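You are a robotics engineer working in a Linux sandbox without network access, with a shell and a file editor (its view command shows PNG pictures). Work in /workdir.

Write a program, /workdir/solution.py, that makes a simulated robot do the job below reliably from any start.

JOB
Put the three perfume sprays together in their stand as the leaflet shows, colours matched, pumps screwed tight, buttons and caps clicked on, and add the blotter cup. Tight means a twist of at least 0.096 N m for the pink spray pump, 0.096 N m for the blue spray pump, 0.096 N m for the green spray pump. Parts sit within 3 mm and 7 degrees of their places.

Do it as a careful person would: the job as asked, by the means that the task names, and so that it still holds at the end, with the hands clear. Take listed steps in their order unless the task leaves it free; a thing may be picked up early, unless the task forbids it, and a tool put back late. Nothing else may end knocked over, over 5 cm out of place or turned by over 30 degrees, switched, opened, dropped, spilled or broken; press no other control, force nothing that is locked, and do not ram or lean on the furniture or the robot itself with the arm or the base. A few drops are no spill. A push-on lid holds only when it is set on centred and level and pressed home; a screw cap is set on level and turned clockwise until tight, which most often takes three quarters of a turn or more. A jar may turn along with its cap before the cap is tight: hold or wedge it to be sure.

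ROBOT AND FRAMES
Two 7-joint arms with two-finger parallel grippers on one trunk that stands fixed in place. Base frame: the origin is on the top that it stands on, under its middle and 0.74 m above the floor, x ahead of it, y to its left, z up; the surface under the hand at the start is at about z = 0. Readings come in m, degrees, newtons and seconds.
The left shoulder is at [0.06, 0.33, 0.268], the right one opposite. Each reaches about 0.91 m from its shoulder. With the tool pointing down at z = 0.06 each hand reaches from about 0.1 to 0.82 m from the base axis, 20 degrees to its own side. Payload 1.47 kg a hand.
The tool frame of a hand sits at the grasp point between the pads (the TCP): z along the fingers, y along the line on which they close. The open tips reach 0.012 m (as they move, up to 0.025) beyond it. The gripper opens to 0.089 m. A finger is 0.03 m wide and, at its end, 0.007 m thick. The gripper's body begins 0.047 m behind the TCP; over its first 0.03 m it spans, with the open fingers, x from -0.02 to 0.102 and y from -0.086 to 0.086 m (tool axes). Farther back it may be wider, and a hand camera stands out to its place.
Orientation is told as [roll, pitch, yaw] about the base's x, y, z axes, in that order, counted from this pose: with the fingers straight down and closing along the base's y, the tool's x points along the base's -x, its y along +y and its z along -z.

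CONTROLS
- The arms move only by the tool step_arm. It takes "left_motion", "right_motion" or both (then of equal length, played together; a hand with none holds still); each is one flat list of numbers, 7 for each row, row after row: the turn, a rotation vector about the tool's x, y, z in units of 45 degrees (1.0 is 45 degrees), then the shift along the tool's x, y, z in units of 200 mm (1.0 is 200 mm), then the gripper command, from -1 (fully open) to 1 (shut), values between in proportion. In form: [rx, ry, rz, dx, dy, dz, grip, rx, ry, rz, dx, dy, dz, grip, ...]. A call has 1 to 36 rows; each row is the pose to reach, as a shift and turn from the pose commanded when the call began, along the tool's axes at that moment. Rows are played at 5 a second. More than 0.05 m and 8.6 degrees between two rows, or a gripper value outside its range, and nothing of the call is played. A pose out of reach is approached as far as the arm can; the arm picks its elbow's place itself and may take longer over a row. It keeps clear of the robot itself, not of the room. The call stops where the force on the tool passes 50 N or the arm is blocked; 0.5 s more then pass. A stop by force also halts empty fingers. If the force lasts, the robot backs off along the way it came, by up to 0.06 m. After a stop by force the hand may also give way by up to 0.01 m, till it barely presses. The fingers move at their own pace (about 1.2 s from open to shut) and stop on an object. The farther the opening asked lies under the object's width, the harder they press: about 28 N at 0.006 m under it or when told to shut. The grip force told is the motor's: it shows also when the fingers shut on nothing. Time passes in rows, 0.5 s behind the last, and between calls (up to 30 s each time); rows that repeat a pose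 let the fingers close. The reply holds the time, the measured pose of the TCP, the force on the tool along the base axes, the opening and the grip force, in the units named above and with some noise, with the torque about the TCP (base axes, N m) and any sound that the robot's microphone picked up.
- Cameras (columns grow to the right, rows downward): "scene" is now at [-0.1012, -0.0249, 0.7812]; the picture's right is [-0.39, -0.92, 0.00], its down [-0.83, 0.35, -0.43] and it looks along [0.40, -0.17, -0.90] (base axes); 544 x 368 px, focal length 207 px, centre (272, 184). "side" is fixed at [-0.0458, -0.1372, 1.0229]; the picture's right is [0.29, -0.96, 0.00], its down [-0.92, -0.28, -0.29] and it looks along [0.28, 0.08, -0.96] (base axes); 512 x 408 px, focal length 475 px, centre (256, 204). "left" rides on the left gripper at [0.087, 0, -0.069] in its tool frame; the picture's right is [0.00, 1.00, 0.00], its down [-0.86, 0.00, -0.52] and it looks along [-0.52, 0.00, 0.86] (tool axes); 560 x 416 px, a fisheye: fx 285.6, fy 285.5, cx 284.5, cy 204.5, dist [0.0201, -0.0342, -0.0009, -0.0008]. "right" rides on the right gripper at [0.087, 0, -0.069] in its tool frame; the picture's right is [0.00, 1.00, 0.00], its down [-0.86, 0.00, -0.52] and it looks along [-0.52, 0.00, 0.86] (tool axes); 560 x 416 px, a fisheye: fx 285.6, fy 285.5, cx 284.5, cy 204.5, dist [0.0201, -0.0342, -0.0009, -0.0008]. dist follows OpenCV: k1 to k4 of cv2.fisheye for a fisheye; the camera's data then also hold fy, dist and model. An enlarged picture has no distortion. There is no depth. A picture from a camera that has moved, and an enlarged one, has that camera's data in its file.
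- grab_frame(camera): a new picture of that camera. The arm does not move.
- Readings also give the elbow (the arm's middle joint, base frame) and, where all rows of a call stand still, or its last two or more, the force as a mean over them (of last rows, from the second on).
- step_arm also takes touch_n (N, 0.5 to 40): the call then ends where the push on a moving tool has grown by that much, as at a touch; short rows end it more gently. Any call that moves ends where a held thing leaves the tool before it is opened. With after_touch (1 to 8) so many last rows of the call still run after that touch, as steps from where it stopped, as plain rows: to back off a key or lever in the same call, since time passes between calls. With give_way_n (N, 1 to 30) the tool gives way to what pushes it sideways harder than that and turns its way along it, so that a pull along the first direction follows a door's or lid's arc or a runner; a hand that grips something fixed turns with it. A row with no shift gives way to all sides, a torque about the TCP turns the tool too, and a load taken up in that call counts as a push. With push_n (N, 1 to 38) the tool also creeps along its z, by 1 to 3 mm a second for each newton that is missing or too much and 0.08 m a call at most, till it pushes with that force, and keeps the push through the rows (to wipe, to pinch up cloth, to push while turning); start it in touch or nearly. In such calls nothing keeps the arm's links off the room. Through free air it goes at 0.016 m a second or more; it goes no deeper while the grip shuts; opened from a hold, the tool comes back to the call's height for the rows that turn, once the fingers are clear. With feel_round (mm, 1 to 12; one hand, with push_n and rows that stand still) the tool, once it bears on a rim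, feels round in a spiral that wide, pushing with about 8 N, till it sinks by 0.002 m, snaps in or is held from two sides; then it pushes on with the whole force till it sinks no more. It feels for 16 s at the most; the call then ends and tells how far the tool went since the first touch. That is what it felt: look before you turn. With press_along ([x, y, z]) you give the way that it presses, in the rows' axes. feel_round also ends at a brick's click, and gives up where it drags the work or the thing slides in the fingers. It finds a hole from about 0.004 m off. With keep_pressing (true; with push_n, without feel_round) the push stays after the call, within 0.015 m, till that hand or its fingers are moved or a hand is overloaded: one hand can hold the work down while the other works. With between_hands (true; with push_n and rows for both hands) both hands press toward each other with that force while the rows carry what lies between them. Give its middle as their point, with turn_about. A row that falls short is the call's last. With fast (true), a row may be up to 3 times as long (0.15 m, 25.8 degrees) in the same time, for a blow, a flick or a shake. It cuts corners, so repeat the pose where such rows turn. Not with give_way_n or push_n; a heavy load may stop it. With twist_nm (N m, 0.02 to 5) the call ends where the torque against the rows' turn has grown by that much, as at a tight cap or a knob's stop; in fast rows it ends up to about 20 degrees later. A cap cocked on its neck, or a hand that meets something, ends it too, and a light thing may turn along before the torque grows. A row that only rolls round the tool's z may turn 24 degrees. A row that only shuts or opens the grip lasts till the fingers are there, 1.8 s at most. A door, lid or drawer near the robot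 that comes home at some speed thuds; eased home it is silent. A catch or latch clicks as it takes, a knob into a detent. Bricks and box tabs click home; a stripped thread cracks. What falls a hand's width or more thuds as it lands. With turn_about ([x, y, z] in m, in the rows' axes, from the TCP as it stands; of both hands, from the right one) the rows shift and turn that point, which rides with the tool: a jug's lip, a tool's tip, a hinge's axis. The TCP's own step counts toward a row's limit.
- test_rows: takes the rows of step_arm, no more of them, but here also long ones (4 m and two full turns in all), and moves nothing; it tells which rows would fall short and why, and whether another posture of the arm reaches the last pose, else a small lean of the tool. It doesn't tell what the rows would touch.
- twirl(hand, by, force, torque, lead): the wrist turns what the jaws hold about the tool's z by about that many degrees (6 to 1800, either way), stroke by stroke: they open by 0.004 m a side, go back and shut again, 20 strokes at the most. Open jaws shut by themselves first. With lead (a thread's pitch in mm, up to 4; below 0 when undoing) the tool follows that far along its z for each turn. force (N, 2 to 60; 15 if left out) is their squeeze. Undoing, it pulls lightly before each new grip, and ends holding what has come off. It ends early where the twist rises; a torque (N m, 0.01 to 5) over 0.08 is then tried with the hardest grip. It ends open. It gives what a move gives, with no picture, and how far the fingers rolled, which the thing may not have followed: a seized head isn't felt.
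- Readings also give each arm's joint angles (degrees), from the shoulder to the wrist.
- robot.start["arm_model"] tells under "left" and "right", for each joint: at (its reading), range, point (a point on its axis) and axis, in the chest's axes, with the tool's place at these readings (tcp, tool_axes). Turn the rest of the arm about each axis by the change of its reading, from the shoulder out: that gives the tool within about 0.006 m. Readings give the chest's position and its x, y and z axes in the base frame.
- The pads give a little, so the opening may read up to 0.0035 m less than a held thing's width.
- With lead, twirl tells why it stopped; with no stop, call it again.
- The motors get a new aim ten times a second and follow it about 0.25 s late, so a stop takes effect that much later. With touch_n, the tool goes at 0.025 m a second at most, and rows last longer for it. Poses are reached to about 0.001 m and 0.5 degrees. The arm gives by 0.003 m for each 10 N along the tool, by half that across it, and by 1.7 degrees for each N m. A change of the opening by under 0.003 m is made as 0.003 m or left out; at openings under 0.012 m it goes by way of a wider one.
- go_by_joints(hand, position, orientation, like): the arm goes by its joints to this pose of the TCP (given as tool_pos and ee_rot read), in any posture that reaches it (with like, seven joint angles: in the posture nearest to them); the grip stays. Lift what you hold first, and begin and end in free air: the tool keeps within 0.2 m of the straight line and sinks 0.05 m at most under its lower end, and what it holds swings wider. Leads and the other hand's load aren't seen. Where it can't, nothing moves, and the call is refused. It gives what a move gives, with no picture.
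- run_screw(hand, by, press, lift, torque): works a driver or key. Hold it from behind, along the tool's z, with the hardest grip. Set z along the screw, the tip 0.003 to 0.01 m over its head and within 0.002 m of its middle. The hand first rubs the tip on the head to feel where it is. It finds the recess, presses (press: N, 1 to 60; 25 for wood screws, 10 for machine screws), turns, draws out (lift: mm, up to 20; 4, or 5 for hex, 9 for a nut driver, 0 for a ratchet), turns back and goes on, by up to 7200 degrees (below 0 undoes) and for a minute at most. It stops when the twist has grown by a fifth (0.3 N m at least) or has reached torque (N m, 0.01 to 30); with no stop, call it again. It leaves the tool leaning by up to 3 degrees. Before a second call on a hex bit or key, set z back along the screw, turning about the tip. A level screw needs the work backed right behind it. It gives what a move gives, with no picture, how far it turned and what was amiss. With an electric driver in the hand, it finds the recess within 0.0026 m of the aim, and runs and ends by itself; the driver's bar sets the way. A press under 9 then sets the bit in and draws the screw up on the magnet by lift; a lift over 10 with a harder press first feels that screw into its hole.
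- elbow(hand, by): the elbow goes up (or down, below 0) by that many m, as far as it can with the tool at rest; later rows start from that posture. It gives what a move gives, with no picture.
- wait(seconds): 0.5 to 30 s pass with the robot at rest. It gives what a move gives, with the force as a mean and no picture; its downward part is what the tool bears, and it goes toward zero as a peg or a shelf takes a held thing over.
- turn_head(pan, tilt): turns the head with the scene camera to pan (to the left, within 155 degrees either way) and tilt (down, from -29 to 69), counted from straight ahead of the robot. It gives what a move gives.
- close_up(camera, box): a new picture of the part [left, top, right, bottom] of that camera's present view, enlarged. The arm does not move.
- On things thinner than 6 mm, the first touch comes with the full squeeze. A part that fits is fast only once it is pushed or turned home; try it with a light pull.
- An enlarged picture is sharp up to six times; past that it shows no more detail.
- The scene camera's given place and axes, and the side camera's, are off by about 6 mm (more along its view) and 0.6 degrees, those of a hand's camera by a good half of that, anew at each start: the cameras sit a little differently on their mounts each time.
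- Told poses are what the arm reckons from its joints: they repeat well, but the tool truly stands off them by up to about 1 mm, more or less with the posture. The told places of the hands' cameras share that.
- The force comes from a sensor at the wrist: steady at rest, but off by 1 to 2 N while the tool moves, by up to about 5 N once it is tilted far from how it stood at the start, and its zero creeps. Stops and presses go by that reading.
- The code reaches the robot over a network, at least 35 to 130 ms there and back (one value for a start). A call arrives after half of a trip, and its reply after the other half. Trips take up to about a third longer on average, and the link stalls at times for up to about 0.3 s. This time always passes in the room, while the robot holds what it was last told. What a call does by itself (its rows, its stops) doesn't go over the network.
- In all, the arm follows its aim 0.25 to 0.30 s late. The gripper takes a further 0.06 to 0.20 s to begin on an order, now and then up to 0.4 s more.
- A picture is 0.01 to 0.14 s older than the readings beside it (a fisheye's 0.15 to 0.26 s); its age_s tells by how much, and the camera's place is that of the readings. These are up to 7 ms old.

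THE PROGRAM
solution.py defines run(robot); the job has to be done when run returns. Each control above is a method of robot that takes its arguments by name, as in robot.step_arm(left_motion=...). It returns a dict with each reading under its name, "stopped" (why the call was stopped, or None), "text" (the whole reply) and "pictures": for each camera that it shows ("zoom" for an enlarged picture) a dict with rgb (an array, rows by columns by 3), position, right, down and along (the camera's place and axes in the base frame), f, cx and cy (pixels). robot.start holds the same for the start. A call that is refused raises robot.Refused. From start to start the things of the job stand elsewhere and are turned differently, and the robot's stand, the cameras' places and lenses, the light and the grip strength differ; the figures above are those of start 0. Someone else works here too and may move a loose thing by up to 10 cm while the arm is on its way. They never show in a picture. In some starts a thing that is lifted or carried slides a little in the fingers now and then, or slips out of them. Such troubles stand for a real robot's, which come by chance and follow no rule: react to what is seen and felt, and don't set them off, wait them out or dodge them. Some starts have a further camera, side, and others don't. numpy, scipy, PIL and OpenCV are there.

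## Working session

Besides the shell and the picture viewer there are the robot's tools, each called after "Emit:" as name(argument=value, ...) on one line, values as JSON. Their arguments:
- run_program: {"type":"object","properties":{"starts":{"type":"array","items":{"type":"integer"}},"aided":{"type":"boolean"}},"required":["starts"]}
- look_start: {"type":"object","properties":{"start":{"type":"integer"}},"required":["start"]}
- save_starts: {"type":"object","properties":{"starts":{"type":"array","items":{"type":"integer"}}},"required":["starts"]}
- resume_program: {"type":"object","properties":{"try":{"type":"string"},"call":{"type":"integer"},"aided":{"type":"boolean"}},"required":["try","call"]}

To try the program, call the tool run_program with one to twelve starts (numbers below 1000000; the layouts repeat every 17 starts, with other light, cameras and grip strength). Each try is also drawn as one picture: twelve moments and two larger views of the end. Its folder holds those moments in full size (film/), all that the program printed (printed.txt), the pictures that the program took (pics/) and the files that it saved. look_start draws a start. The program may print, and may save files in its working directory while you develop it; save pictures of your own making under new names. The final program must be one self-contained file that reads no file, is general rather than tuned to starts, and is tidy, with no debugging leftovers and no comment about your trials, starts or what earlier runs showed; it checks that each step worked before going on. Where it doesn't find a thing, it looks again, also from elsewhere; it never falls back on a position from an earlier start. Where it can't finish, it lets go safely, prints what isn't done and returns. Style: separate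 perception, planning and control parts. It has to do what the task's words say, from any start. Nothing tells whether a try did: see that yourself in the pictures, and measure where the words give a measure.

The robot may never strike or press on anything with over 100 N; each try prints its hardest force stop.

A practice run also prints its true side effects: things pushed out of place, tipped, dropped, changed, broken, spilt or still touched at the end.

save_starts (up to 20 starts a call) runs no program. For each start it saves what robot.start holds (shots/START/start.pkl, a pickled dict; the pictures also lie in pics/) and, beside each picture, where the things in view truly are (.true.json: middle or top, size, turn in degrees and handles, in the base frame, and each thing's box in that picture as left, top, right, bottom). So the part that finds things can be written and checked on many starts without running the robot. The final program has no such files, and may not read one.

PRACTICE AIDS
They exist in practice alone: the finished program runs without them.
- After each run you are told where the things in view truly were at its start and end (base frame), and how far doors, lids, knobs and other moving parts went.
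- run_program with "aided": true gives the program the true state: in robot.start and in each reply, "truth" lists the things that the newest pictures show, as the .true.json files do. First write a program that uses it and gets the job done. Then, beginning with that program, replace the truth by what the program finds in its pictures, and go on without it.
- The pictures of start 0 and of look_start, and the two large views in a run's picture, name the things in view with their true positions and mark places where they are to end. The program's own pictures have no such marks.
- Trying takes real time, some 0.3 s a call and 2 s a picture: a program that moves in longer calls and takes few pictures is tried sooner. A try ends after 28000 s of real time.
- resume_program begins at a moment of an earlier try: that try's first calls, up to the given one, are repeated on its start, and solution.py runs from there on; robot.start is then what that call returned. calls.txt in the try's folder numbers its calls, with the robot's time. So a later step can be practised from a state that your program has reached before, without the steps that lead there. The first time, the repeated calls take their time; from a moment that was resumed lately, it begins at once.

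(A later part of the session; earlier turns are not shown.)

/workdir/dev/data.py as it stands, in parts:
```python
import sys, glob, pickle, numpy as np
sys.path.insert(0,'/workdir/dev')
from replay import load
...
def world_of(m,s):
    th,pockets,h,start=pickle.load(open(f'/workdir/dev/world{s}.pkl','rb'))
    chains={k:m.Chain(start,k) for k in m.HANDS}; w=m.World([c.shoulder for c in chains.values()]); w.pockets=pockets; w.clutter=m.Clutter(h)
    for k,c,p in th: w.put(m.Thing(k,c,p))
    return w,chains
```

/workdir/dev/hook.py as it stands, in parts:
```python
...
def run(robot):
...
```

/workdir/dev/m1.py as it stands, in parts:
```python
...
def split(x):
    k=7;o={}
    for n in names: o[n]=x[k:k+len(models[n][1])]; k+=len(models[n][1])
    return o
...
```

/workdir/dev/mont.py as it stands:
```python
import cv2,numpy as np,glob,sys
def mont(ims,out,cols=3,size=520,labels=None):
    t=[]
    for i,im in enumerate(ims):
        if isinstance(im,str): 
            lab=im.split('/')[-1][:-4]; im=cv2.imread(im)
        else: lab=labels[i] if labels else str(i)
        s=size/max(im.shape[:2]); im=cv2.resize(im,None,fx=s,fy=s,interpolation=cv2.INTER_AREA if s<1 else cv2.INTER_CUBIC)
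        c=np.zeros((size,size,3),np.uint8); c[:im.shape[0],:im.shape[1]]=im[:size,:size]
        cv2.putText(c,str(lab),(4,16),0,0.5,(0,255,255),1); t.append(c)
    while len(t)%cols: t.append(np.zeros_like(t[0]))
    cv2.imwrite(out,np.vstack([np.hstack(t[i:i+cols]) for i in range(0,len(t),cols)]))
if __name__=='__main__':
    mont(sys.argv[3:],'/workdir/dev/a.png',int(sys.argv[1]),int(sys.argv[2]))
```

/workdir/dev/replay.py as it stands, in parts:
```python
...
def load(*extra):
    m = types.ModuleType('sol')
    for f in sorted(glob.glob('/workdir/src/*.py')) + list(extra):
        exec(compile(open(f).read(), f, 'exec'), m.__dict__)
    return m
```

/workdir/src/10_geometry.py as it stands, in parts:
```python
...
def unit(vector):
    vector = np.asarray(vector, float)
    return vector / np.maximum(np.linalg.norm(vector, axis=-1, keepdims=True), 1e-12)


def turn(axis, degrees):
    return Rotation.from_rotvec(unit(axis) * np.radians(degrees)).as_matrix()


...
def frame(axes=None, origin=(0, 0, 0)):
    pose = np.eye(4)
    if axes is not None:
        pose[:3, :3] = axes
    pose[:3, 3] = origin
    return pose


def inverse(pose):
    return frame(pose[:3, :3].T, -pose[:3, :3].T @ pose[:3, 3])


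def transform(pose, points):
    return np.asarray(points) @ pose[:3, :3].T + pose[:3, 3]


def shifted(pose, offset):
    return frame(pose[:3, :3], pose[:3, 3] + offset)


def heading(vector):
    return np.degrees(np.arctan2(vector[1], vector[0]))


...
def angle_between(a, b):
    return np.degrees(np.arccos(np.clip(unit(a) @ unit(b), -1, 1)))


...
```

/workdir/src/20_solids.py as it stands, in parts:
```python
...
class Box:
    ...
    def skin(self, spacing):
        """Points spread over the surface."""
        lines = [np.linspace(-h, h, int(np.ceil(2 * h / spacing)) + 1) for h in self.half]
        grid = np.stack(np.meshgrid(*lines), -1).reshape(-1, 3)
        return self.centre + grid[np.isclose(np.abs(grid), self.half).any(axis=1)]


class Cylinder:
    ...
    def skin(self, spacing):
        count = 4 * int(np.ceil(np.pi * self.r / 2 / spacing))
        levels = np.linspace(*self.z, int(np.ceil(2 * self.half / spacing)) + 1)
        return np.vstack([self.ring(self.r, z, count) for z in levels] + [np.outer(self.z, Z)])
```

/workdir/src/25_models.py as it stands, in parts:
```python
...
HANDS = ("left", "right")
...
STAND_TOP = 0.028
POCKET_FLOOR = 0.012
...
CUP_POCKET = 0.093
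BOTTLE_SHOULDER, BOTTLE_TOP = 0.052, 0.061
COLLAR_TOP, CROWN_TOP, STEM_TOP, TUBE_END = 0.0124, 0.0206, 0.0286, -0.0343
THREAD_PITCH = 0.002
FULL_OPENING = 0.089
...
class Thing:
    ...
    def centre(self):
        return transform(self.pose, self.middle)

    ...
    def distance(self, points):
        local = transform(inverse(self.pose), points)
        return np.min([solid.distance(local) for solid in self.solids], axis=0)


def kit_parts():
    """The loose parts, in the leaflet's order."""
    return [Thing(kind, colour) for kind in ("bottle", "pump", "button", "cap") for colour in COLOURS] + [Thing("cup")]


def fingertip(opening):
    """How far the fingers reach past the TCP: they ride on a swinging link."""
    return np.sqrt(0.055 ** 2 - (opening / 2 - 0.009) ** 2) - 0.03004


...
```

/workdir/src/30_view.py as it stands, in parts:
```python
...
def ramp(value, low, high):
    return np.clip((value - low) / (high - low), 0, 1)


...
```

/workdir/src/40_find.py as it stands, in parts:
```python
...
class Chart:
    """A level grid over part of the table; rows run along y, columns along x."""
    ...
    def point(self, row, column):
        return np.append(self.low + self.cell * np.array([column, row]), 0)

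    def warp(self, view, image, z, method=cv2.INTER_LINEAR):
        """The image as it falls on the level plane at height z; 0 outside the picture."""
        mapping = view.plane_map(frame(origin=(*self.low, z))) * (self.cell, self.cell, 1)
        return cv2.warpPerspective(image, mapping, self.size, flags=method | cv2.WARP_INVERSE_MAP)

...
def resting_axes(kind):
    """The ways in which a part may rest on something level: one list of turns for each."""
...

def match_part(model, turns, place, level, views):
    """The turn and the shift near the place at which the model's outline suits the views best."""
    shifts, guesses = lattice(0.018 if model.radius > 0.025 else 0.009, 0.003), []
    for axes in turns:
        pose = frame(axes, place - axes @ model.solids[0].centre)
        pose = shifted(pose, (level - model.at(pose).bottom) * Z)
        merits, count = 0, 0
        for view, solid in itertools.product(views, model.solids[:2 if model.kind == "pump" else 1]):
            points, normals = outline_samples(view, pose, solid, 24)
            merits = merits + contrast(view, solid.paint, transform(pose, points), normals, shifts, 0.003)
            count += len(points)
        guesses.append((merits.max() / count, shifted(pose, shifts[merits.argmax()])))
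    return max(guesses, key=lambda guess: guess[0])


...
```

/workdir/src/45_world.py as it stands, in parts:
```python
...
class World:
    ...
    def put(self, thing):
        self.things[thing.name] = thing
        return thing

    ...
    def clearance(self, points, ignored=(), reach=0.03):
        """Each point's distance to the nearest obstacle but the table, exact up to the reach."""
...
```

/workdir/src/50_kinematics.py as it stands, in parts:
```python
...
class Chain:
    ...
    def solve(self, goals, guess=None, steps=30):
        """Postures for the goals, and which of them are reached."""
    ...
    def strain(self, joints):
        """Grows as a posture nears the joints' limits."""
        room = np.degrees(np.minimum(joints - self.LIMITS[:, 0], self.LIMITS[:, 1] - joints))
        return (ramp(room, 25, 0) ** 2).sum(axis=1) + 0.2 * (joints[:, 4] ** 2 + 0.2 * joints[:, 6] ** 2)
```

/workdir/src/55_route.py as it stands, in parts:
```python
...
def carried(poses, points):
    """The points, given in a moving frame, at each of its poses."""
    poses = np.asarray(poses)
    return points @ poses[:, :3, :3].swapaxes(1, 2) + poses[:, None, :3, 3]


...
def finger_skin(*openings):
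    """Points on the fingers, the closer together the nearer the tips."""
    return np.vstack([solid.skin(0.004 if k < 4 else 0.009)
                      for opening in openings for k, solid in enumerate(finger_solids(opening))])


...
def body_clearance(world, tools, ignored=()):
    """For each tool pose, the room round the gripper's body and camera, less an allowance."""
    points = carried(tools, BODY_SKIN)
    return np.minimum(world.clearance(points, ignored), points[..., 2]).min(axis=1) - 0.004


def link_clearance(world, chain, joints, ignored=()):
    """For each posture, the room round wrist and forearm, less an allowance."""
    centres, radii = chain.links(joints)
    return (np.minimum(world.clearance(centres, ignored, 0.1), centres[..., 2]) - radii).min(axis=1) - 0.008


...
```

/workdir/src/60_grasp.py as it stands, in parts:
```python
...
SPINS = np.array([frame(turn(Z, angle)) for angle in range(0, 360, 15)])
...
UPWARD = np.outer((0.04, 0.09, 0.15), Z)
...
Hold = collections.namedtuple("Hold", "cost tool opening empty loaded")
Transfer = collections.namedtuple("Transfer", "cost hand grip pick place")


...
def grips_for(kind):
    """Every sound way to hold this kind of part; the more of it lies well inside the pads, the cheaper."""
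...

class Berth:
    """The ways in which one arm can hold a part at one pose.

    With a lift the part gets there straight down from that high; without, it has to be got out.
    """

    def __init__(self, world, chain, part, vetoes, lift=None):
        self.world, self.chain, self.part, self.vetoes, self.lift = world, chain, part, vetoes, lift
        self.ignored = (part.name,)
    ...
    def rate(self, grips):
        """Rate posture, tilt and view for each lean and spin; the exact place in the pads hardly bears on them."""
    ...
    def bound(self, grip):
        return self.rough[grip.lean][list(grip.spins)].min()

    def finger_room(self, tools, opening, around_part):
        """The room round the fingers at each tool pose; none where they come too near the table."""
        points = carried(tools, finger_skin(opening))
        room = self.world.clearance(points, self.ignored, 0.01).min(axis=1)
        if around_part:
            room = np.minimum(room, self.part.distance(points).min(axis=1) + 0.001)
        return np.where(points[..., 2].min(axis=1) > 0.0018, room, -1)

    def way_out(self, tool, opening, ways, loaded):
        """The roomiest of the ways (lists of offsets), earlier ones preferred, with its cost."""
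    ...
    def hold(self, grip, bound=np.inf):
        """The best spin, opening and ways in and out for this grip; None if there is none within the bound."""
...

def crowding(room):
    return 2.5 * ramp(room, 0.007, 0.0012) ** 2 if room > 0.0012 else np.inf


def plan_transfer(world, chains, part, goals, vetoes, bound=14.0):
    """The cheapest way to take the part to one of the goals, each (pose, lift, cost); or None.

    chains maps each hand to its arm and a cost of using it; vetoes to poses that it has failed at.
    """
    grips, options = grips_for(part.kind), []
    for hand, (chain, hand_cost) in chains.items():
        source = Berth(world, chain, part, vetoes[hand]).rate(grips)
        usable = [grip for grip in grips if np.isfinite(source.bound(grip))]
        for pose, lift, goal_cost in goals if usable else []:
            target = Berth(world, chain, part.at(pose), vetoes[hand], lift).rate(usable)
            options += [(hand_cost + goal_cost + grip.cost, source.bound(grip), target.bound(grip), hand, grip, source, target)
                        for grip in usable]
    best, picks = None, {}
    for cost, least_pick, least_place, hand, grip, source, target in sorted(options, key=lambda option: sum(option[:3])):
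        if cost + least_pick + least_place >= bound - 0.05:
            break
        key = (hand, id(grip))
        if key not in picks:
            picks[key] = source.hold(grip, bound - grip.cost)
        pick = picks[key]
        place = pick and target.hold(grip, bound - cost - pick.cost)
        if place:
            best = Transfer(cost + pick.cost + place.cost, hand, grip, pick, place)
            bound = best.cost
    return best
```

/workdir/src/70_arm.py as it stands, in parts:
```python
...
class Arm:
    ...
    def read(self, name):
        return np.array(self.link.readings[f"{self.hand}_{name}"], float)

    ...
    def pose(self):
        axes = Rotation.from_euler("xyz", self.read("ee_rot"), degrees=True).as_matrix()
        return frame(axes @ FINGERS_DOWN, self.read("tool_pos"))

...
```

```bash
cd /workdir && cat > dev/t10.py <<'E'
import sys,time; sys.path.insert(0,'/workdir/dev')
from data import *
m=load(); Z=m.Z
s=sys.argv[1]; w,ch=world_of(m,s)
at=lambda c,z: w['stand'].pose@m.frame(origin=(w.pockets[c],0,.012+z))
for c in m.COLOURS: w.put(w[c+' bottle'].at(at(c,0)))
print(w['stand'].pose[:2,3].round(2),m.heading(w['stand'].pose[:,0]).round(), w['holder'].pose[:2,3].round(2))
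G=m.grips_for('pump')
for c in sys.argv[2:]:
    p=w[c+' pump']; print(c,p.centre.round(3),'axis',m.heading(p.axis).round())
    for h,chain in ch.items():
        a=m.Berth(w,chain,p,[]).rate(G); b=m.Berth(w,chain,p.at(at(c,.0583)),[],.045).rate(G)
        for lean in m.LEANS:
            gs=[g for g in G if g.lean==lean]
            if not gs or not np.isfinite(a.rough[lean].min()) and not np.isfinite(b.rough[lean].min()) or abs(lean)>90: continue
            pk=[(g.cost+x.cost,g.cost,g) for g in gs if np.isfinite(a.bound(g)) for x in [a.hold(g)] if x]
            best=min(pk,key=lambda t:t[0]) if pk else None
            pl=best and b.hold(best[2])
            print(' ',h,lean,'rough %.1f %.1f'%(a.rough[lean].min(),b.rough[lean].min()),'pick',best and (round(best[0],1),round(best[1],1)),'place',pl and round(pl.cost,1))
E
export OMP_NUM_THREADS=1; python3 dev/t10.py 25 pink blue; python3 dev/mont.py 4 500 /tmp/w29.png /tmp/w33.png /tmp/w25.png /tmp/w22.png
```

```text
[0.33 0.41] -90.0 [0.32 0.21]
pink [0.392 0.456 0.012] axis 36.0
  left -90 rough 0.4 inf pick (np.float64(0.8), np.float64(0.3)) place None
  left -75 rough 1.0 inf pick None place None
  left -60 rough 1.1 2.1 pick None place None
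  left -45 rough 1.4 1.7 pick None place None
  left -30 rough inf 1.0 pick None place None
  left -15 rough inf 0.2 pick None place None
  left 0 rough inf 0.3 pick None place None
  left 15 rough inf 0.4 pick None place None
  left 30 rough inf 0.7 pick None place None
  left 45 rough inf 1.4 pick None place None
  left 60 rough 1.0 inf pick None place None
  left 75 rough 0.2 inf pick (np.float64(0.6), np.float64(0.1)) place None
  left 90 rough 0.1 inf pick (np.float64(0.1), np.float64(0.0)) place None
  right -60 rough inf 3.4 pick None place None
  right 45 rough inf 1.8 pick None place None
  right 60 rough inf 1.6 pick None place None
blue [0.129 0.059 0.012] axis 132.0
  left -90 rough 0.9 inf pick (np.float64(1.8), np.float64(0.0)) place None
  left -75 rough 2.8 inf pick None place None
  left -60 rough inf 2.1 pick None place None
  left -45 rough inf 1.7 pick None place None
  left -30 rough inf 1.0 pick None place None
  left -15 rough inf 0.3 pick None place None
  left 0 rough inf 0.6 pick None place None
  left 15 rough inf 0.6 pick None place None
  left 30 rough inf 0.8 pick None place None
  left 45 rough inf 1.6 pick None place None
  left 75 rough 3.3 inf pick None place None
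  left 90 rough 1.8 inf pick (np.float64(2.7), np.float64(0.0)) place None
  right -90 rough 0.2 inf pick (np.float64(1.3), np.float64(0.3)) place None
  right -75 rough 0.4 inf pick None place None
  right -60 rough inf 3.2 pick None place None
  right -45 rough inf 2.0 pick None place None
  right -30 rough inf 2.0 pick None place None
  right 30 rough inf 0.4 pick None place None
  right 45 rough inf 0.5 pick None place None
  right 60 rough inf 0.9 pick None place None
  right 75 rough 0.4 2.5 pick None place None
  right 90 rough 0.1 inf pick (np.float64(1.2), np.float64(0.3)) place None
```

View /workdir/dev/a.png

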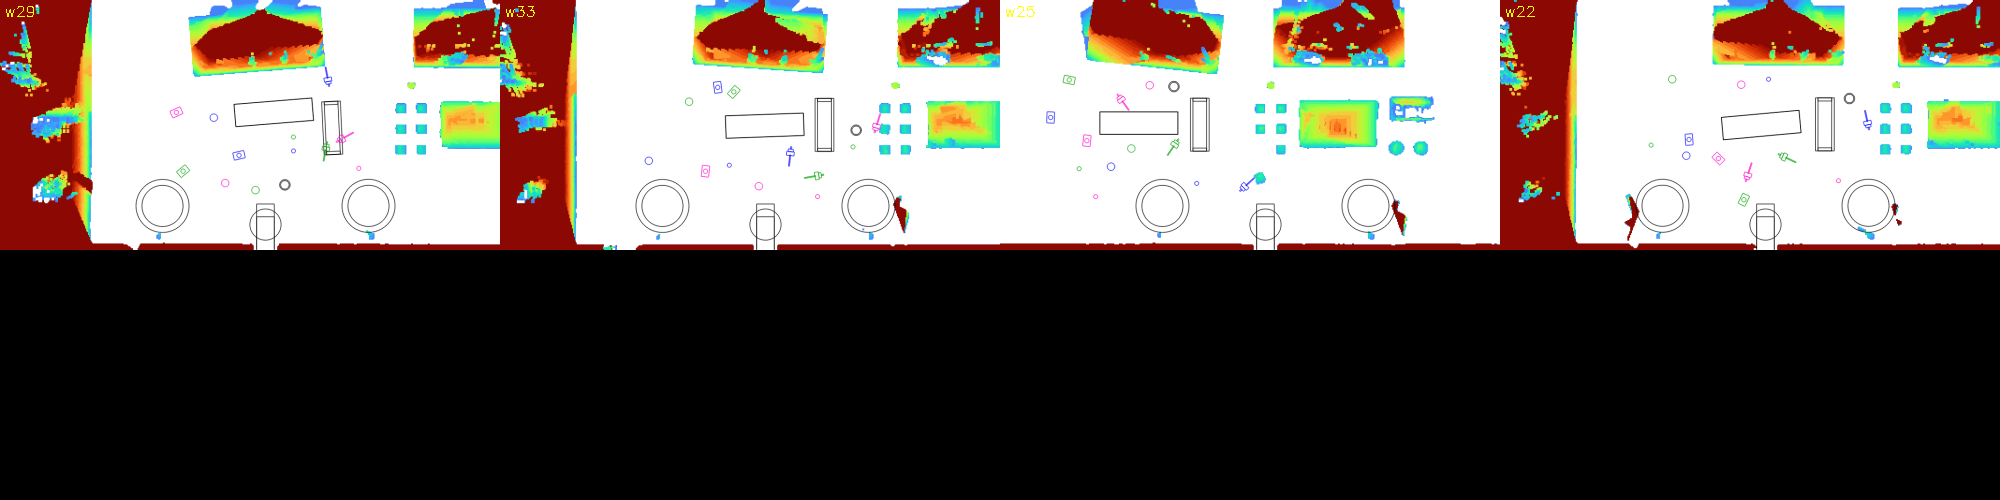

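```bash
cd /workdir && cat > dev/t11.py <<'E'
import sys,time; sys.path.insert(0,'/workdir/dev')
from data import *
m=load(); Z=m.Z
w,ch=world_of(m,'25'); G=m.grips_for('pump'); p=w['pink pump']
print(p.pose.round(3))
a=m.Berth(w,ch['left'],p,[]).rate(G)
for lean in (60,-75,-45):
    gs=sorted([g for g in G if g.lean==lean],key=lambda g:g.cost); k=int(np.argmin(a.rough[lean])); print(lean,len(gs),k,a.rough[lean].round(1))
    n=0
    for g in gs:
        t=p.pose@m.SPINS[k]@g.pose; pts=m.transform(t,m.finger_skin(g.width)); c=m.transform(m.inverse(g.pose),p.solids[0].centre)
        if pts[:,2].min()>.0018 and n<4:
            n+=1; print('  c%.2f w%.0f u%.1f v%.1f'%(g.cost,g.width*1000,c[0]*1000,(m.fingertip(g.width)-c[2])*1000),'zmin',pts[:,2].min().round(4),'room',a.finger_room(t[None],g.width,False).round(4),a.finger_room(t[None],g.width+.014,True).round(4),'body',m.body_clearance(w,t[None],a.ignored).round(3), a.way_out(t,g.width+.014,[[-.06*t[:3,2]]],False)[0], a.way_out(t,g.width,[[.06*Z]],True)[0])
E
export OMP_NUM_THREADS=1; python3 dev/t11.py
```

```text
[[-0.004 -0.585  0.811  0.394]
 [-0.002  0.811  0.585  0.458]
 [-1.     0.    -0.004  0.012]
 [ 0.     0.     0.     1.   ]]
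60 70 12 [inf inf inf inf inf inf inf inf inf 1.8 1.4 1.1 1.  inf inf inf inf inf
 inf inf inf inf inf inf]
  c0.48 w24 u6.0 v6.0 zmin 0.0027 room [0.0099] [0.0061] body [-0.003] inf inf
  c0.74 w24 u3.0 v4.5 zmin 0.0025 room [0.0126] [0.008] body [-0.003] inf inf
  c0.82 w24 u9.0 v7.5 zmin 0.0029 room [0.0072] [0.0034] body [-0.002] inf inf
  c0.88 w24 u6.0 v4.5 zmin 0.004 room [0.0105] [0.0067] body [-0.003] inf inf
-75 68 21 [inf 1.2 inf inf inf inf inf inf inf inf inf inf inf inf inf inf inf inf
 inf inf inf 0.9 1.  inf]
-45 69 0 [inf inf inf inf inf inf inf inf inf inf inf inf inf inf inf inf inf inf
 inf inf inf inf inf inf]
  c0.79 w24 u-9.0 v7.5 zmin 0.0027 room [0.0092] [0.0056] body [-0.003] inf inf
  c1.00 w24 u-6.0 v4.5 zmin 0.0027 room [0.0126] [0.008] body [-0.003] inf inf
  c1.06 w24 u-9.0 v6.0 zmin 0.0037 room [0.01] [0.0064] body [-0.003] inf inf
  c1.42 w24 u-6.0 v3.0 zmin 0.0037 room [0.0135] [0.008] body [-0.003] inf inf
```

```bash
cd /workdir && export OMP_NUM_THREADS=1; (python3 dev/t7.py runs/018_start29 runs/018_start33 > /tmp/o1.txt 2>&1 &  python3 dev/t7.py runs/018_start25 runs/018_start22 > /tmp/o2.txt 2>&1; wait); cat /tmp/o1.txt /tmp/o2.txt
python3 - <<'E'
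import re
p='/workdir/src/60_grasp.py'; s=open(p).read()
head=s[:s.index('class Berth:')]
head=head.replace('''Transfer = collections.namedtuple("Transfer", "cost hand grip pick place")
''','''# goal: the part at the pose that it is taken to
Transfer = collections.namedtuple("Transfer", "cost hand grip pick place goal")
''')
body='''def crowding(room):
    return 2.5 * ramp(room, 0.007, 0.0012) ** 2 if room > 0.0012 else np.inf


class Berth:
    """The ways in which one arm can hold a part at one pose.

    With a lift the part gets there straight down from that high; without, it has to be got out.
    vetoes are tool poses at which the arm has failed.
    """

    def __init__(self, world, hand, chain, vetoes, part, grips, lift, cost):
        self.world, self.hand, self.part, self.lift = world, hand, part, lift
        self.ignored = (part.name,)
        self.load = transform(part.pose, np.vstack([solid.skin(0.004) for solid in part.solids]))
        samples = {grip.lean: grip.pose for grip in sorted(grips, key=lambda grip: -grip.cost)}
        tools = np.concatenate([part.pose @ SPINS @ pose for pose in samples.values()])
        self.rough = dict(zip(samples, cost + self.rate(chain, tools, vetoes).reshape(len(samples), -1)))
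        self.least = {key: self.rough[key[0]][list(key[1])].min() for key in {(grip.lean, grip.spins) for grip in grips}}
        self.holds = {}

    def rate(self, chain, tools, vetoes):
        """The cost of posture, tilt and view at each tool pose; the exact place in the pads hardly bears on them."""
        tilt = np.degrees(np.arccos(np.clip(-tools[:, 2, 2], -1, 1)))
        sight = tools[:, :3, :3] @ unit((0.087, 0, -0.085))
        costs = np.where(tilt < 92, 0.5 * (tilt / 45) ** 2 + 1.2 * ramp(sight[:, 2], 0.55, 0.1), np.inf)
        for veto in vetoes:
            alike = np.einsum("nij,ij->n", tools[:, :3, :3], veto[:3, :3]) > 1 + 2 * np.cos(np.radians(25))
            costs[alike & (np.linalg.norm(tools[:, :3, 3] - veto[:3, 3], axis=1) < 0.05)] += 4
        live = np.isfinite(costs)
        if live.any():
            live[live] = body_clearance(self.world, tools[live], self.ignored) > -0.012
        if live.any():
            joints, reached = chain.solve(tools[live])
            room = link_clearance(self.world, chain, joints, self.ignored)
            costs[live] += np.where(reached & (room > 0), chain.strain(joints) + ramp(room, 0.02, 0) ** 2
                                    + self.blocked(tools[live]), np.inf)
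        return np.where(live, costs, np.inf)

    def blocked(self, tools):
        """A cost for each tool pose from which the camera can't see the part."""
        eyes = carried(tools, np.array([(0.087, 0, -0.069)]))
        middle = transform(self.part.pose, self.part.solids[0].centre)
        rays = middle + unit(eyes - middle) * np.arange(0.015, 0.09, 0.005)[:, None]
        return ramp(self.world.clearance(rays, self.ignored).min(axis=1), 0.005, -0.002) * 1.5

    def finger_room(self, tools, opening, around_part):
        """The room round the fingers at each tool pose; none where they come too near the table."""
        points, room = carried(tools, finger_skin(opening)), np.full(len(tools), -1.0)
        aloft = points[..., 2].min(axis=1) > 0.0018
        if aloft.any():
            room[aloft] = self.world.clearance(points[aloft], self.ignored, 0.01).min(axis=1)
            if around_part:
                room[aloft] = np.minimum(room[aloft], self.part.distance(points[aloft]).min(axis=1) + 0.001)
        return room

    def way_out(self, tool, opening, ways, loaded):
        """The roomiest of the ways (lists of offsets), earlier ones preferred, with its cost."""
        best = (np.inf, None)
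        for k, way in enumerate(ways):
            corners = [np.zeros(3), *way]
            offsets = np.vstack([np.linspace(a, b, 2 + int(np.linalg.norm(b - a) / 0.008))[1:]
                                 for a, b in zip(corners, corners[1:])] + [way[-1] + UPWARD])
            tools = np.array([shifted(tool, offset) for offset in offsets])
            room = self.finger_room(tools, opening, not loaded).min()
            if room > 0.0012 and loaded and not self.lift:
                room = min(room, 0.002 + self.world.clearance(self.load + offsets[:, None], self.ignored, 0.01).min())
            if room > 0.0012 and body_clearance(self.world, tools, self.ignored).min() > 0:
                best = min(best, (crowding(room) + 0.3 * min(k, 2), way), key=lambda option: option[0])
            if best[0] < 0.3 * (k + 1):
                break
        return best

    def hold(self, grip, bound=np.inf):
        """The best spin, opening and ways in and out for this grip; None if there is none within the bound."""
        best, searched = self.holds.get(id(grip), (None, 0))
        if best is None and searched < bound:
            best = self.search(grip, bound)
            self.holds[id(grip)] = best, bound
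        return best if best and best.cost < bound else None

    def search(self, grip, bound):
        spins = np.array([k for k in grip.spins if self.rough[grip.lean][k] < bound], int)
        tools = self.part.pose @ SPINS[spins] @ grip.pose
        fitting = self.finger_room(tools, grip.width, False) > 0.0012
        spins, tools = spins[fitting], tools[fitting]
        if not len(spins):
            return None
        body = body_clearance(self.world, tools, self.ignored)
        costs = np.where(body > 0, self.rough[grip.lean][spins] + ramp(body, 0.015, 0) ** 2, np.inf)
        options = []
        for opening in (grip.width + 0.014, grip.width + 0.006) if grip.width else (0.0,):
            room = self.finger_room(tools, opening, bool(grip.width))
            options += [(cost, crowding(free), tool, opening) for cost, free, tool in zip(costs, room, tools)]
        best = None
        for cost, tight, tool, opening in sorted(options, key=lambda option: option[0] + option[1]):
            if cost + tight >= bound:
                break
            level = [unit(way * (1, 1, 0)) for way in (-tool[:3, 2], tool[:3, 0], -tool[:3, 0], tool[:3, 1], -tool[:3, 1])]
            ways = [[-0.06 * tool[:3, 2]], [0.06 * Z]] + [[0.04 * way, 0.04 * way + 0.03 * Z] for way in level[:3]]
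            empty_cost, empty = self.way_out(tool, opening, ways, False)
            if cost + max(tight, empty_cost) >= bound:
                continue
            ways = [[(self.lift or 0.06) * Z]]
            if not self.lift:
                ways += [[0.003 * Z, 0.003 * Z + 0.035 * way, 0.06 * Z + 0.035 * way] for way in level]
            loaded_cost, loaded = self.way_out(tool, grip.width, ways, True)
            cost += max(tight, empty_cost, loaded_cost)
            if cost < bound:
                best, bound = Hold(cost, tool, opening, empty, loaded), cost
        return best


def best_transfer(sources, targets, bound):
    """The cheapest way for one hand to take the part from one of its berths to another; or None."""
    options = [(grip.cost, source.least[grip.lean, grip.spins], target.least[grip.lean, grip.spins], grip, source, target)
               for source, target in itertools.product(sources, targets) if source.hand == target.hand
               for grip in grips_for(source.part.kind)]
    best = None
    for cost, least_pick, least_place, grip, source, target in sorted(options, key=lambda option: sum(option[:3])):
        if cost + least_pick + least_place >= bound - 0.05:
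            break
        pick = source.hold(grip, bound - cost - least_place)
        place = pick and target.hold(grip, bound - cost - pick.cost)
        if place:
            best = Transfer(cost + pick.cost + place.cost, source.hand, grip, pick, place, target.part)
            bound = best.cost
    return best
'''
open(p,'w').write(head+body)
E
cat > src/65_plan.py <<'E'


# ----------------------------------------------------------------------------
# Planning: where each part belongs, and how to get it there
# ----------------------------------------------------------------------------

# Heights of a part's foot over the pocket's floor: when it is home, when it rests loose, and when it meets its seat.
Seat = collections.namedtuple("Seat", "home loose rim")
SEATS = {
    "bottle": Seat(0.0, 0.0, STAND_TOP - POCKET_FLOOR),
    "pump": Seat(COLLAR_HOME, COLLAR_HOME + 0.006, BOTTLE_TOP - TUBE_END),
    "button": Seat(COLLAR_HOME + CROWN_TOP, COLLAR_HOME + 0.025, COLLAR_HOME + STEM_TOP),
    "cap": Seat(COLLAR_HOME + COLLAR_TOP, COLLAR_HOME + 0.0145, COLLAR_HOME + CROWN_TOP + 0.013),
    "cup": Seat(0.0, 0.0, STAND_TOP - POCKET_FLOOR),
}


def support_of(part):
    """The name of the thing that tells where the part's seat is."""
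    return "stand" if part.kind in ("bottle", "cup") else f"{part.colour} bottle"


def seat_pose(world, part, height):
    support = world[support_of(part)]
    if support.kind == "stand":
        return support.pose @ frame(origin=(world.pockets.get(part.colour, CUP_POCKET), 0, POCKET_FLOOR + height))
    return shifted(support.pose, height * Z)


def is_on_seat(world, part):
    seat = SEATS[part.kind]
    x, y, z = transform(inverse(seat_pose(world, part, 0)), part.pose[:3, 3])
    return np.hypot(x, y) < 0.003 and seat.home - 0.003 < z < seat.loose + 0.003 and angle_between(part.axis, Z) < 10


def open_spots(world, part, goal, count):
    """Places on the table with much room round them, near the part and its goal."""
    places = Chart((0.1, -0.6), (0.55, 0.75), 0.025).places()
    low, high = (world.clearance(places + z * Z, (part.name,), 0.2) for z in (0.005, 0.15))
    detour = sum(np.linalg.norm((places - end) * (1, 1, 0), axis=1) for end in (part.centre, goal))
    merits = np.where(low > part.radius + 0.015, ramp(low, 0, 0.09) + ramp(high, 0.05, 0.22) - detour, -np.inf)
    spots = []
    while len(spots) < count and np.isfinite(merits.max()):
        spots.append(places[np.argmax(merits)])
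        merits[np.linalg.norm(places - spots[-1], axis=1) < 0.09] = -np.inf
    return spots


def resting_places(part, spot):
    """The part at the spot in each way that it can rest, right way up if it stands."""
    return [rested(part, turn(Z, yaw) @ turns[0], spot, 0.0)
            for turns in resting_axes(part.kind) for yaw in range(0, 360, 30)
            if yaw == 0 or turns[0][2, 2] < 0.5 or (part.kind == "bottle" and yaw < 180)]


class Planner:
    DEAREST = 16.0       # a plan that costs more is not tried
    GOOD_ENOUGH = 4.5    # a direct plan below this cost is taken at once

    def __init__(self, world, chains):
        self.world, self.chains = world, chains
        self.vetoes = {hand: [] for hand in chains}
        self.busy_hand = None

    def berths(self, part, lift=None, cost=0.0, grips=None, hands=HANDS):
        return [Berth(self.world, hand, self.chains[hand], self.vetoes[hand], part, grips or grips_for(part.kind),
                      lift, cost + 0.15 * (hand != self.busy_hand)) for hand in hands]

    def transfer(self, part):
        """The part's next move: onto its seat, or to a place on the table from where that is easier; or None."""
        seat = SEATS[part.kind]
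        sources = self.berths(part)
        targets = [berth for drop in ((0, 0.002, 0.004) if part.kind == "pump" else (0,))
                   for berth in self.berths(part.at(seat_pose(self.world, part, seat.loose + drop)),
                                            seat.rim + 0.008 - seat.loose - drop, 400 * drop)]
        best = best_transfer(sources, targets, self.DEAREST)
        if best and best.cost < self.GOOD_ENOUGH:
            return best
        bound = best.cost if best else 2 * self.DEAREST
        for tried, spot in enumerate(open_spots(self.world, part, targets[0].part.centre, 8)):
            if tried > 2 and best:
                break
            onward = [(best_transfer(self.berths(rest), targets, min(bound - 1.5, self.DEAREST)), rest)
                      for rest in resting_places(part, spot)]
            for second, rest in sorted((pair for pair in onward if pair[0]), key=lambda pair: pair[0].cost)[:6]:
                first = best_transfer(sources, self.berths(rest, 0.03), min(bound - second.cost - 1, self.DEAREST))
                if first:
                    best, bound = first, first.cost + second.cost + 1
        return best

    def visit(self, part, grip):
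        """The hand and the hold with which to work on a part where it sits; or None."""
        holds = [(berth.hand, berth.hold(grip, self.DEAREST)) for berth in self.berths(part, 0.001, grips=[grip])]
        return min((pair for pair in holds if pair[1]), key=lambda pair: pair[1].cost, default=None)

    def put_down(self, hand, part, grip):
        """A place on the table for the part in the hand: the part there and the hold; or None."""
        for spot in open_spots(self.world, part, self.chains[hand].shoulder + 0.35 * X, 8):
            holds = [(rest, self.berths(rest, 0.03, grips=[grip], hands=[hand])[0].hold(grip, self.DEAREST))
                     for rest in resting_places(part, spot)]
            if any(hold for _, hold in holds):
                return min((pair for pair in holds if pair[1]), key=lambda pair: pair[1].cost)
        return None
E
python3 - <<'E'
import re
def sub(p,a,b):
    s=open(p).read(); assert a in s,(p,a); open(p,'w').write(s.replace(a,b,1))
sub('/workdir/src/25_models.py','THREAD_PITCH = 0.002','COLLAR_HOME = 0.0523\nTHREAD_PITCH = 0.002')
sub('/workdir/src/40_find.py','''    def warp(self, view''','''    def places(self):
        return np.array([self.point(row, column) for column, row in np.ndindex(self.size)])

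    def warp(self, view''')
sub('/workdir/src/40_find.py','''        pose = frame(axes, place - axes @ model.solids[0].centre)
        pose = shifted(pose, (level - model.at(pose).bottom) * Z)
''','''        pose = rested(model, axes, place, level).pose
''')
sub('/workdir/src/40_find.py','''def match_part(''','''def rested(part, axes, place, level):
    """The part turned so, with its main solid over the place, resting at that level."""
    pose = frame(axes, place - axes @ part.solids[0].centre)
    return part.at(shifted(pose, (level - part.at(pose).bottom) * Z))


def match_part(''')
E
cat > dev/t9.py <<'E'
import sys,time; sys.path.insert(0,'/workdir/dev')
from data import *
m=load(); Z=m.Z
def desc(h): return f"c{h.cost:.1f} tilt{m.angle_between(h.tool[:3,2],-Z):.0f} cam{m.heading(h.tool[:3,0]):.0f} o{h.opening*1000:.0f} e{len(h.empty)}{'v' if h.empty[0][2]>.059 else ''} l{len(h.loaded)}"
for s in sys.argv[1:]:
    w,ch=world_of(m,s); P=m.Planner(w,ch)
    for p in m.kit_parts():
        for leg in range(3):
            p=w[p.name]; t=time.time(); r=P.transfer(p)
            if r is None: print(s,p.name,'NONE',round(time.time()-t,1)); break
            seated=m.is_on_seat(w,r.goal) or r.goal.pose[2,3]>.06
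            if r.cost>2.5 or p.kind=='pump' or time.time()-t>3 or not seated: 
                g=r.grip; c=m.transform(m.inverse(g.pose),p.solids[0].centre); print(s,p.name,r.hand,f"{r.cost:.1f} grip c{g.cost:.1f} lean{g.lean} w{g.width*1000:.0f} u{c[0]*1000:.0f} v{(m.fingertip(g.width)-c[2])*1000:.0f} to{r.goal.pose[:3,3].round(3)} |",desc(r.pick),'|',desc(r.place),f't{time.time()-t:.1f}',flush=True)
            w.put(r.goal)
            if seated: break
        w.put(p.at(m.seat_pose(w,p,m.SEATS[p.kind].home)))
E
(timeout 500 python3 dev/t9.py 29 33 > /tmp/o1.txt 2>&1 & timeout 500 python3 dev/t9.py 25 22 > /tmp/o2.txt 2>&1; wait); cat /tmp/o1.txt /tmp/o2.txt
```

```text
pbutton 0.93/0.74; pbottle 0.93/0.28; pcap 0.93/0.44; gbottle 0.90/0.60; bcap 0.88/0.58; bpump 0.86/0.51; bbutton 0.86/0.72; ppump 0.85/0.43; bbottle 0.85/0.27; gpump 0.84/0.48; gcap 0.83/0.56; gbutton 0.82/0.58; ccup 0.69/0.38
  turn [-0.08  0.03  0.01]
  turn [-0.09  0.12  0.02]
134 15 {'pink': -0.093, 'blue': -0.031, 'green': 0.031}
runs/018_start29 t 22 [('stand', array([-0.4,  0.3, -0. ])), ('holder', array([ 0.6,  0.2, -0. ]))] -0.3
  err mean [ 0.2  0.1 -0.3] rms [0.4 0.4 0.4] max [0.8 0.8 0.5]
pbutton 0.99/0.76 e[-0.7  1.9 -0.5]; pcap 0.93/0.43; gpump 0.88/0.43; bpump 0.88/0.38 e[-1.7  2.   0.1]; bcap 0.86/0.69; gcap 0.86/0.50; bbottle 0.85/0.33; ppump 0.80/0.49 e[-0.7  3.   0.1]; bbutton 0.78/0.66; gbutton 0.76/0.70 e[-2.2  2.4 -0.5]; gbottle 0.74/0.31; pbottle 0.74/0.37; ccup 0.71/0.27 e[-1.7  2.1 -0.5]
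  turn [ 0.02  0.07 -0.1 ]
  turn [-0.21  0.04 -0.07]
151 15 {'pink': -0.093, 'blue': -0.031, 'green': 0.031}
runs/018_start33 t 23 [('stand', array([-0.9,  0.3, -0. ])), ('holder', array([ 319.7, -188.9,   25. ]))] 0.05
  err mean [-0.5  0.8 -0.3] rms [0.6 1.  0.4] max [1.  1.7 0.5]
pbutton 1.00/0.77; pcap 0.98/0.49; gbutton 0.97/0.71; bbutton 0.96/0.77; gpump 0.96/0.37; bpump 0.96/0.60; ppump 0.96/0.33; bbottle 0.95/0.37; bcap 0.95/0.57; pbottle 0.94/0.47; gcap 0.90/0.67; ccup 0.86/0.33; gbottle 0.83/0.35
  turn [-0.02  0.07 -0.06]
  turn [-0.06  0.07 -0.05]
179 15 {'pink': -0.093, 'blue': -0.031, 'green': 0.031}
runs/018_start25 t 26 [('stand', array([ 0.2,  0.5, -0. ])), ('holder', array([ 0.4,  0.4, -0. ]))] 0.0
  err mean [ 0.5  0.1 -0.3] rms [0.5 0.3 0.4] max [1.  0.8 0.5]
bpump 0.96/0.47; gcap 0.96/0.54; bcap 0.95/0.64; bbottle 0.93/0.33; gbutton 0.92/0.75; ppump 0.88/0.47; pbutton 0.83/0.63; pcap 0.82/0.37; pbottle 0.82/0.29; gbottle 0.80/0.32; gpump 0.80/0.41 e[1.5 0.1 0.1]; bbutton 0.78/0.61; ccup 0.75/0.38
  turn [0.07 0.03 0.05]
  turn [-0.05 -0.05 -0.02]
144 15 {'pink': -0.093, 'blue': -0.031, 'green': 0.031}
runs/018_start22 t 22 [('stand', array([ 0.8, -0.6, -0. ])), ('holder', array([ 1. , -0.4, -0. ]))] 0.23
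  err mean [ 0.7 -0.1 -0.3] rms [0.9 0.6 0.4] max [1.7 1.1 0.5]
29 pink pump NONE 147.7
29 blue pump left 5.4 grip c0.7 lean75 w24 u-6 v4 to[0.357 0.004 0.07 ] | c1.4 tilt15 cam-169 o38 e1 l1 | c3.3 tilt75 cam65 o38 e1 l1 t35.4
25 pink pump left 0.5 grip c0.0 lean90 w24 u0 v10 to[0.453 0.72  0.012] | c0.3 tilt0 cam36 o38 e1v l1 | c0.2 tilt0 cam120 o38 e1v l1 t28.3
25 pink pump left 4.3 grip c1.4 lean-30 w24 u-6 v3 to[0.325 0.498 0.07 ] | c1.7 tilt60 cam-60 o38 e1 l1 | c1.2 tilt30 cam30 o38 e1 l1 t1.4
25 blue pump right 1.6 grip c0.3 lean90 w24 u0 v5 to[0.144 0.125 0.012] | c1.0 tilt15 cam132 o38 e1 l1 | c0.2 tilt0 cam-0 o38 e1v l1 t51.3
25 blue pump right 4.8 grip c1.1 lean75 w24 u-9 v5 to[0.325 0.436 0.07 ] | c0.4 tilt15 cam-0 o38 e1 l1 | c3.3 tilt75 cam105 o38 e1 l1 t18.6
25 green pump right 0.5 grip c0.0 lean90 w24 u0 v10 to[0.147 0.12  0.012] | c0.4 tilt0 cam-34 o38 e1v l1 | c0.2 tilt0 cam60 o38 e1v l1 t34.0
25 green pump right 3.5 grip c0.7 lean75 w24 u-6 v4 to[0.325 0.374 0.07 ] | c0.5 tilt15 cam60 o38 e1 l1 | c2.3 tilt75 cam75 o38 e1 l1 t1.7
25 pink button left 3.0 grip c1.5 lean-15 w13 u9 v3 to[0.325 0.498 0.089] | c1.1 tilt15 cam78 o27 e1 l1 | c0.4 tilt15 cam30 o27 e1 l1 t0.9
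25 blue button right 3.2 grip c1.8 lean45 w13 u-12 v3 to[0.325 0.436 0.089] | c0.7 tilt45 cam104 o27 e1 l1 | c0.7 tilt45 cam75 o27 e1 l1 t0.7
22 green bottle right 2.9 grip c0.1 lean-30 w36 u5 v2 to[ 0.322 -0.017  0.012] | c1.3 tilt30 cam64 o50 e1 l1 | c1.5 tilt30 cam5 o50 e1 l1 t1.7
22 pink pump right 6.1 grip c1.1 lean75 w24 u-9 v5 to[0.31  0.106 0.07 ] | c0.9 tilt15 cam162 o38 e1 l1 | c4.2 tilt75 cam125 o38 e1 l1 t36.5
22 blue pump left 1.0 grip c0.3 lean90 w24 u0 v5 to[0.347 0.255 0.012] | c0.3 tilt15 cam-168 o38 e1 l1 | c0.4 tilt15 cam-60 o38 e1 l1 t76.5
22 blue pump right 5.3 grip c1.4 lean-30 w24 u-6 v3 to[0.316 0.044 0.07 ] | c2.7 tilt60 cam120 o38 e1 l1 | c1.2 tilt30 cam35 o38 e1 l1 t21.9
22 green pump left 4.4 grip c0.7 lean75 w24 u-6 v4 to[ 0.322 -0.017  0.07 ] | c0.7 tilt15 cam65 o38 e1 l1 | c3.1 tilt75 cam65 o38 e1 l1 t2.2
22 pink button left 2.6 grip c1.7 lean-15 w13 u3 v2 to[0.31  0.106 0.089] | c0.6 tilt15 cam52 o27 e1 l1 | c0.4 tilt15 cam-40 o27 e1 l1 t0.8
22 blue button right 2.6 grip c1.7 lean-15 w13 u3 v2 to[0.316 0.044 0.089] | c0.6 tilt15 cam155 o27 e1 l1 | c0.4 tilt15 cam50 o27 e1 l1 t1.5
```

```bash
cd /workdir && export OMP_NUM_THREADS=1; cat > dev/t10.py <<'E'
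import sys,time,cProfile,pstats; sys.path.insert(0,'/workdir/dev')
from data import *
m=load(); Z=m.Z
w,ch=world_of(m,'25'); P=m.Planner(w,ch)
for c in m.COLOURS: p=w[c+' bottle']; w.put(p.at(m.seat_pose(w,p,0)))
print([len(m.grips_for(k)) for k in m.GRIP_SITES], len(m.finger_skin(.024)), len(m.BODY_SKIN))
cProfile.run("P.transfer(w['green pump'])",'/tmp/prof'); pstats.Stats('/tmp/prof').sort_stats('cumtime').print_stats(14)
w,ch=world_of(m,'29'); H=m.inverse(w['holder'].pose)
for c in m.COLOURS: p=w[c+' pump']; print(c,(m.transform(H,m.transform(p.pose,p.solids[0].centre))*1000).round(1),(H[:3,:3]@p.axis).round(2))
print(w['holder'].pose.round(3))
E
python3 dev/t10.py | cut -c1-150 | grep -v '^$'; ls runs/018_start29/pics | head -3; ls runs/018_start29 shots 2>/dev/null| head -40 | tr '\n' ' '
```

```text
[3444, 1724, 1682, 1718, 1726] 1160 802
Sat Jan  2 06:09:06 2027    /tmp/prof
         9154296 function calls (9154288 primitive calls) in 25.084 seconds
   Ordered by: cumulative time
   List reduced from 246 to 14 due to restriction <14>
   ncalls  tottime  percall  cumtime  percall filename:lineno(function)
        1    0.000    0.000   25.085   25.085 {built-in method builtins.exec}
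        1    0.000    0.000   25.085   25.085 <string>:1(<module>)
        1    0.022    0.022   25.085   25.085 /workdir/src/65_plan.py:69(transfer)
       76    0.001    0.000   17.280    0.227 /workdir/src/65_plan.py:65(berths)
      152    0.091    0.001   17.279    0.114 /workdir/src/60_grasp.py:64(__init__)
      152    0.018    0.000   17.024    0.112 /workdir/src/60_grasp.py:74(rate)
     5890    2.667    0.000   16.967    0.003 /workdir/src/45_world.py:76(clearance)
     1886    0.138    0.000   13.694    0.007 /workdir/src/55_route.py:33(body_clearance)
   116278    8.480    0.000    8.480    0.000 {method 'reduce' of 'numpy.ufunc' objects}
       73    0.299    0.004    7.767    0.106 /workdir/src/60_grasp.py:166(best_transfer)
    19660    0.019    0.000    7.064    0.000 /workdir/src/60_grasp.py:126(hold)
    11607    0.147    0.000    7.037    0.001 /workdir/src/60_grasp.py:134(search)
      152    0.732    0.005    4.751    0.031 /workdir/src/50_kinematics.py:46(solve)
     1126    0.044    0.000    4.742    0.004 /workdir/src/60_grasp.py:109(way_out)
pink [-35.4 -31.3  20.1] [-0.44  0.9  -0.  ]
blue [155.7   7.   12.1] [-0.99 -0.14 -0.  ]
green [-65.4  23.7  20.1] [ 0.97 -0.23  0.  ]
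[[ 0.999 -0.046  0.     0.31 ]
 [ 0.046  0.999  0.    -0.214]
 [-0.    -0.     1.    -0.   ]
 [ 0.     0.     0.     1.   ]]
000_left.json
000_left.png
000_right.json
runs/018_start29: calls.txt dev.txt film film.png log.pkl pics printed.txt solution.py  shots: 0 1 10 11 12 13 14 15 16 2 3 4 5 6 7 8 9 
```

Emit:
save_starts(starts=[46,63,80,97,50,67,43,60,42,59])

```text
shots/46: start.pkl, pics/000_scene.true.json, pics/000_right.true.json, pics/000_left.true.json, pics/000_side.true.json
shots/63: start.pkl, pics/000_scene.true.json, pics/000_right.true.json, pics/000_left.true.json, pics/000_side.true.json
shots/80: start.pkl, pics/000_scene.true.json, pics/000_right.true.json, pics/000_left.true.json, pics/000_side.true.json
shots/97: start.pkl, pics/000_scene.true.json, pics/000_right.true.json, pics/000_left.true.json, pics/000_side.true.json
shots/50: start.pkl, pics/000_scene.true.json, pics/000_right.true.json, pics/000_left.true.json, pics/000_side.true.json
shots/67: start.pkl, pics/000_scene.true.json, pics/000_right.true.json, pics/000_left.true.json, pics/000_side.true.json
shots/43: start.pkl, pics/000_scene.true.json, pics/000_right.true.json, pics/000_left.true.json, pics/000_side.true.json
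shots/60: start.pkl, pics/000_scene.true.json, pics/000_right.true.json, pics/000_left.true.json, pics/000_side.true.json
shots/42: start.pkl, pics/000_scene.true.json, pics/000_right.true.json, pics/000_left.true.json, pics/000_side.true.json
shots/59: start.pkl, pics/000_scene.true.json, pics/000_right.true.json, pics/000_left.true.json, pics/000_side.true.json
```

```bash
cd /workdir && python3 - <<'E'
import json,glob,numpy as np
def T(s):
    d={}
    for f in glob.glob(f'shots/{s}/pics/*.true.json'):
        j=json.load(open(f)); 
        for t in (j if isinstance(j,list) else j.get('things',j)): d.setdefault(t['name'],t)
    return d
print({k:v for k,v in T(46)['pink spray pump'].items()} if 'pink spray pump' in T(46) else list(T(46)))
for s in (12,46,63,80,97,16,50,67,9,43,60,8,42,59):
    d=T(s); print(s,' | '.join(f"{n.split()[0][:2]}{n.split()[-1][:2]} {np.round(np.array(d[n]['centre'])*1000).astype(int).tolist()} {d[n].get('yaw',0):.0f}" for n in sorted(d) if 'pump' in n or 'stand' in n))
E
```

```text
{'name': 'pink spray pump', 'centre': [0.28, -0.254, 0.02], 'size': [0.024, 0.024, 0.063], 'yaw': 107.0, 'tilt': 90, 'foot_top_z': [0.008, 0.032], 'box': [353, 305, 379, 324]}
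12 blpu [473, -198, 12] -169 | grpu [234, -192, 20] 4 | mast [360, -27, 14] -85 | pipu [280, -254, 20] 107
46 blpu [473, -198, 12] -169 | grpu [234, -192, 20] 4 | mast [360, -27, 14] -85 | pipu [280, -254, 20] 107 | puho [309, -214, 25] -87
63 blpu [473, -198, 12] -169 | grpu [234, -192, 20] 4 | mast [360, -27, 14] -85 | pipu [280, -254, 20] 107 | puho [309, -214, 25] -87
80 blpu [473, -198, 12] -169 | grpu [234, -192, 20] 4 | mast [360, -27, 14] -85 | pipu [280, -254, 20] 107 | puho [309, -214, 25] -87
97 blpu [473, -198, 12] -169 | grpu [234, -192, 20] 4 | mast [360, -27, 14] -85 | pipu [280, -254, 20] 107 | puho [309, -214, 25] -87
16 blpu [219, -80, 12] -6 | grpu [155, -157, 12] -80 | mast [318, 2, 14] -88 | pipu [325, -360, 12] 73 | puho [320, -190, 25] -90
50 blpu [219, -80, 12] -6 | grpu [155, -157, 12] -80 | mast [318, 2, 14] -88 | pipu [325, -360, 12] 73 | puho [320, -190, 25] -90
67 blpu [219, -80, 12] -6 | grpu [155, -157, 12] -80 | mast [318, 2, 14] -88 | pipu [325, -360, 12] 73 | puho [320, -190, 25] -90
9 blpu [243, -171, 12] -32 | grpu [410, -261, 12] 107 | mast [306, -109, 14] -84 | pipu [310, -467, 12] 127 | puho [320, -290, 25] -90
43 blpu [243, -171, 12] -32 | grpu [410, -261, 12] 107 | mast [306, -109, 14] -84 | pipu [310, -467, 12] 127 | puho [320, -290, 25] -90
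60 blpu [243, -171, 12] -32 | grpu [410, -261, 12] 107 | mast [306, -109, 14] -84 | pipu [310, -467, 12] 127 | puho [320, -290, 25] -90
8 blpu [128, 59, 12] 132 | grpu [248, 296, 12] -34 | mast [325, 405, 14] -90 | pipu [392, 456, 12] 36
42 blpu [128, 59, 12] 132 | grpu [248, 296, 12] -34 | mast [325, 405, 14] -90 | pipu [392, 456, 12] 36
59 blpu [128, 59, 12] 132 | grpu [248, 296, 12] -34 | mast [325, 405, 14] -90 | pipu [392, 456, 12] 36
```

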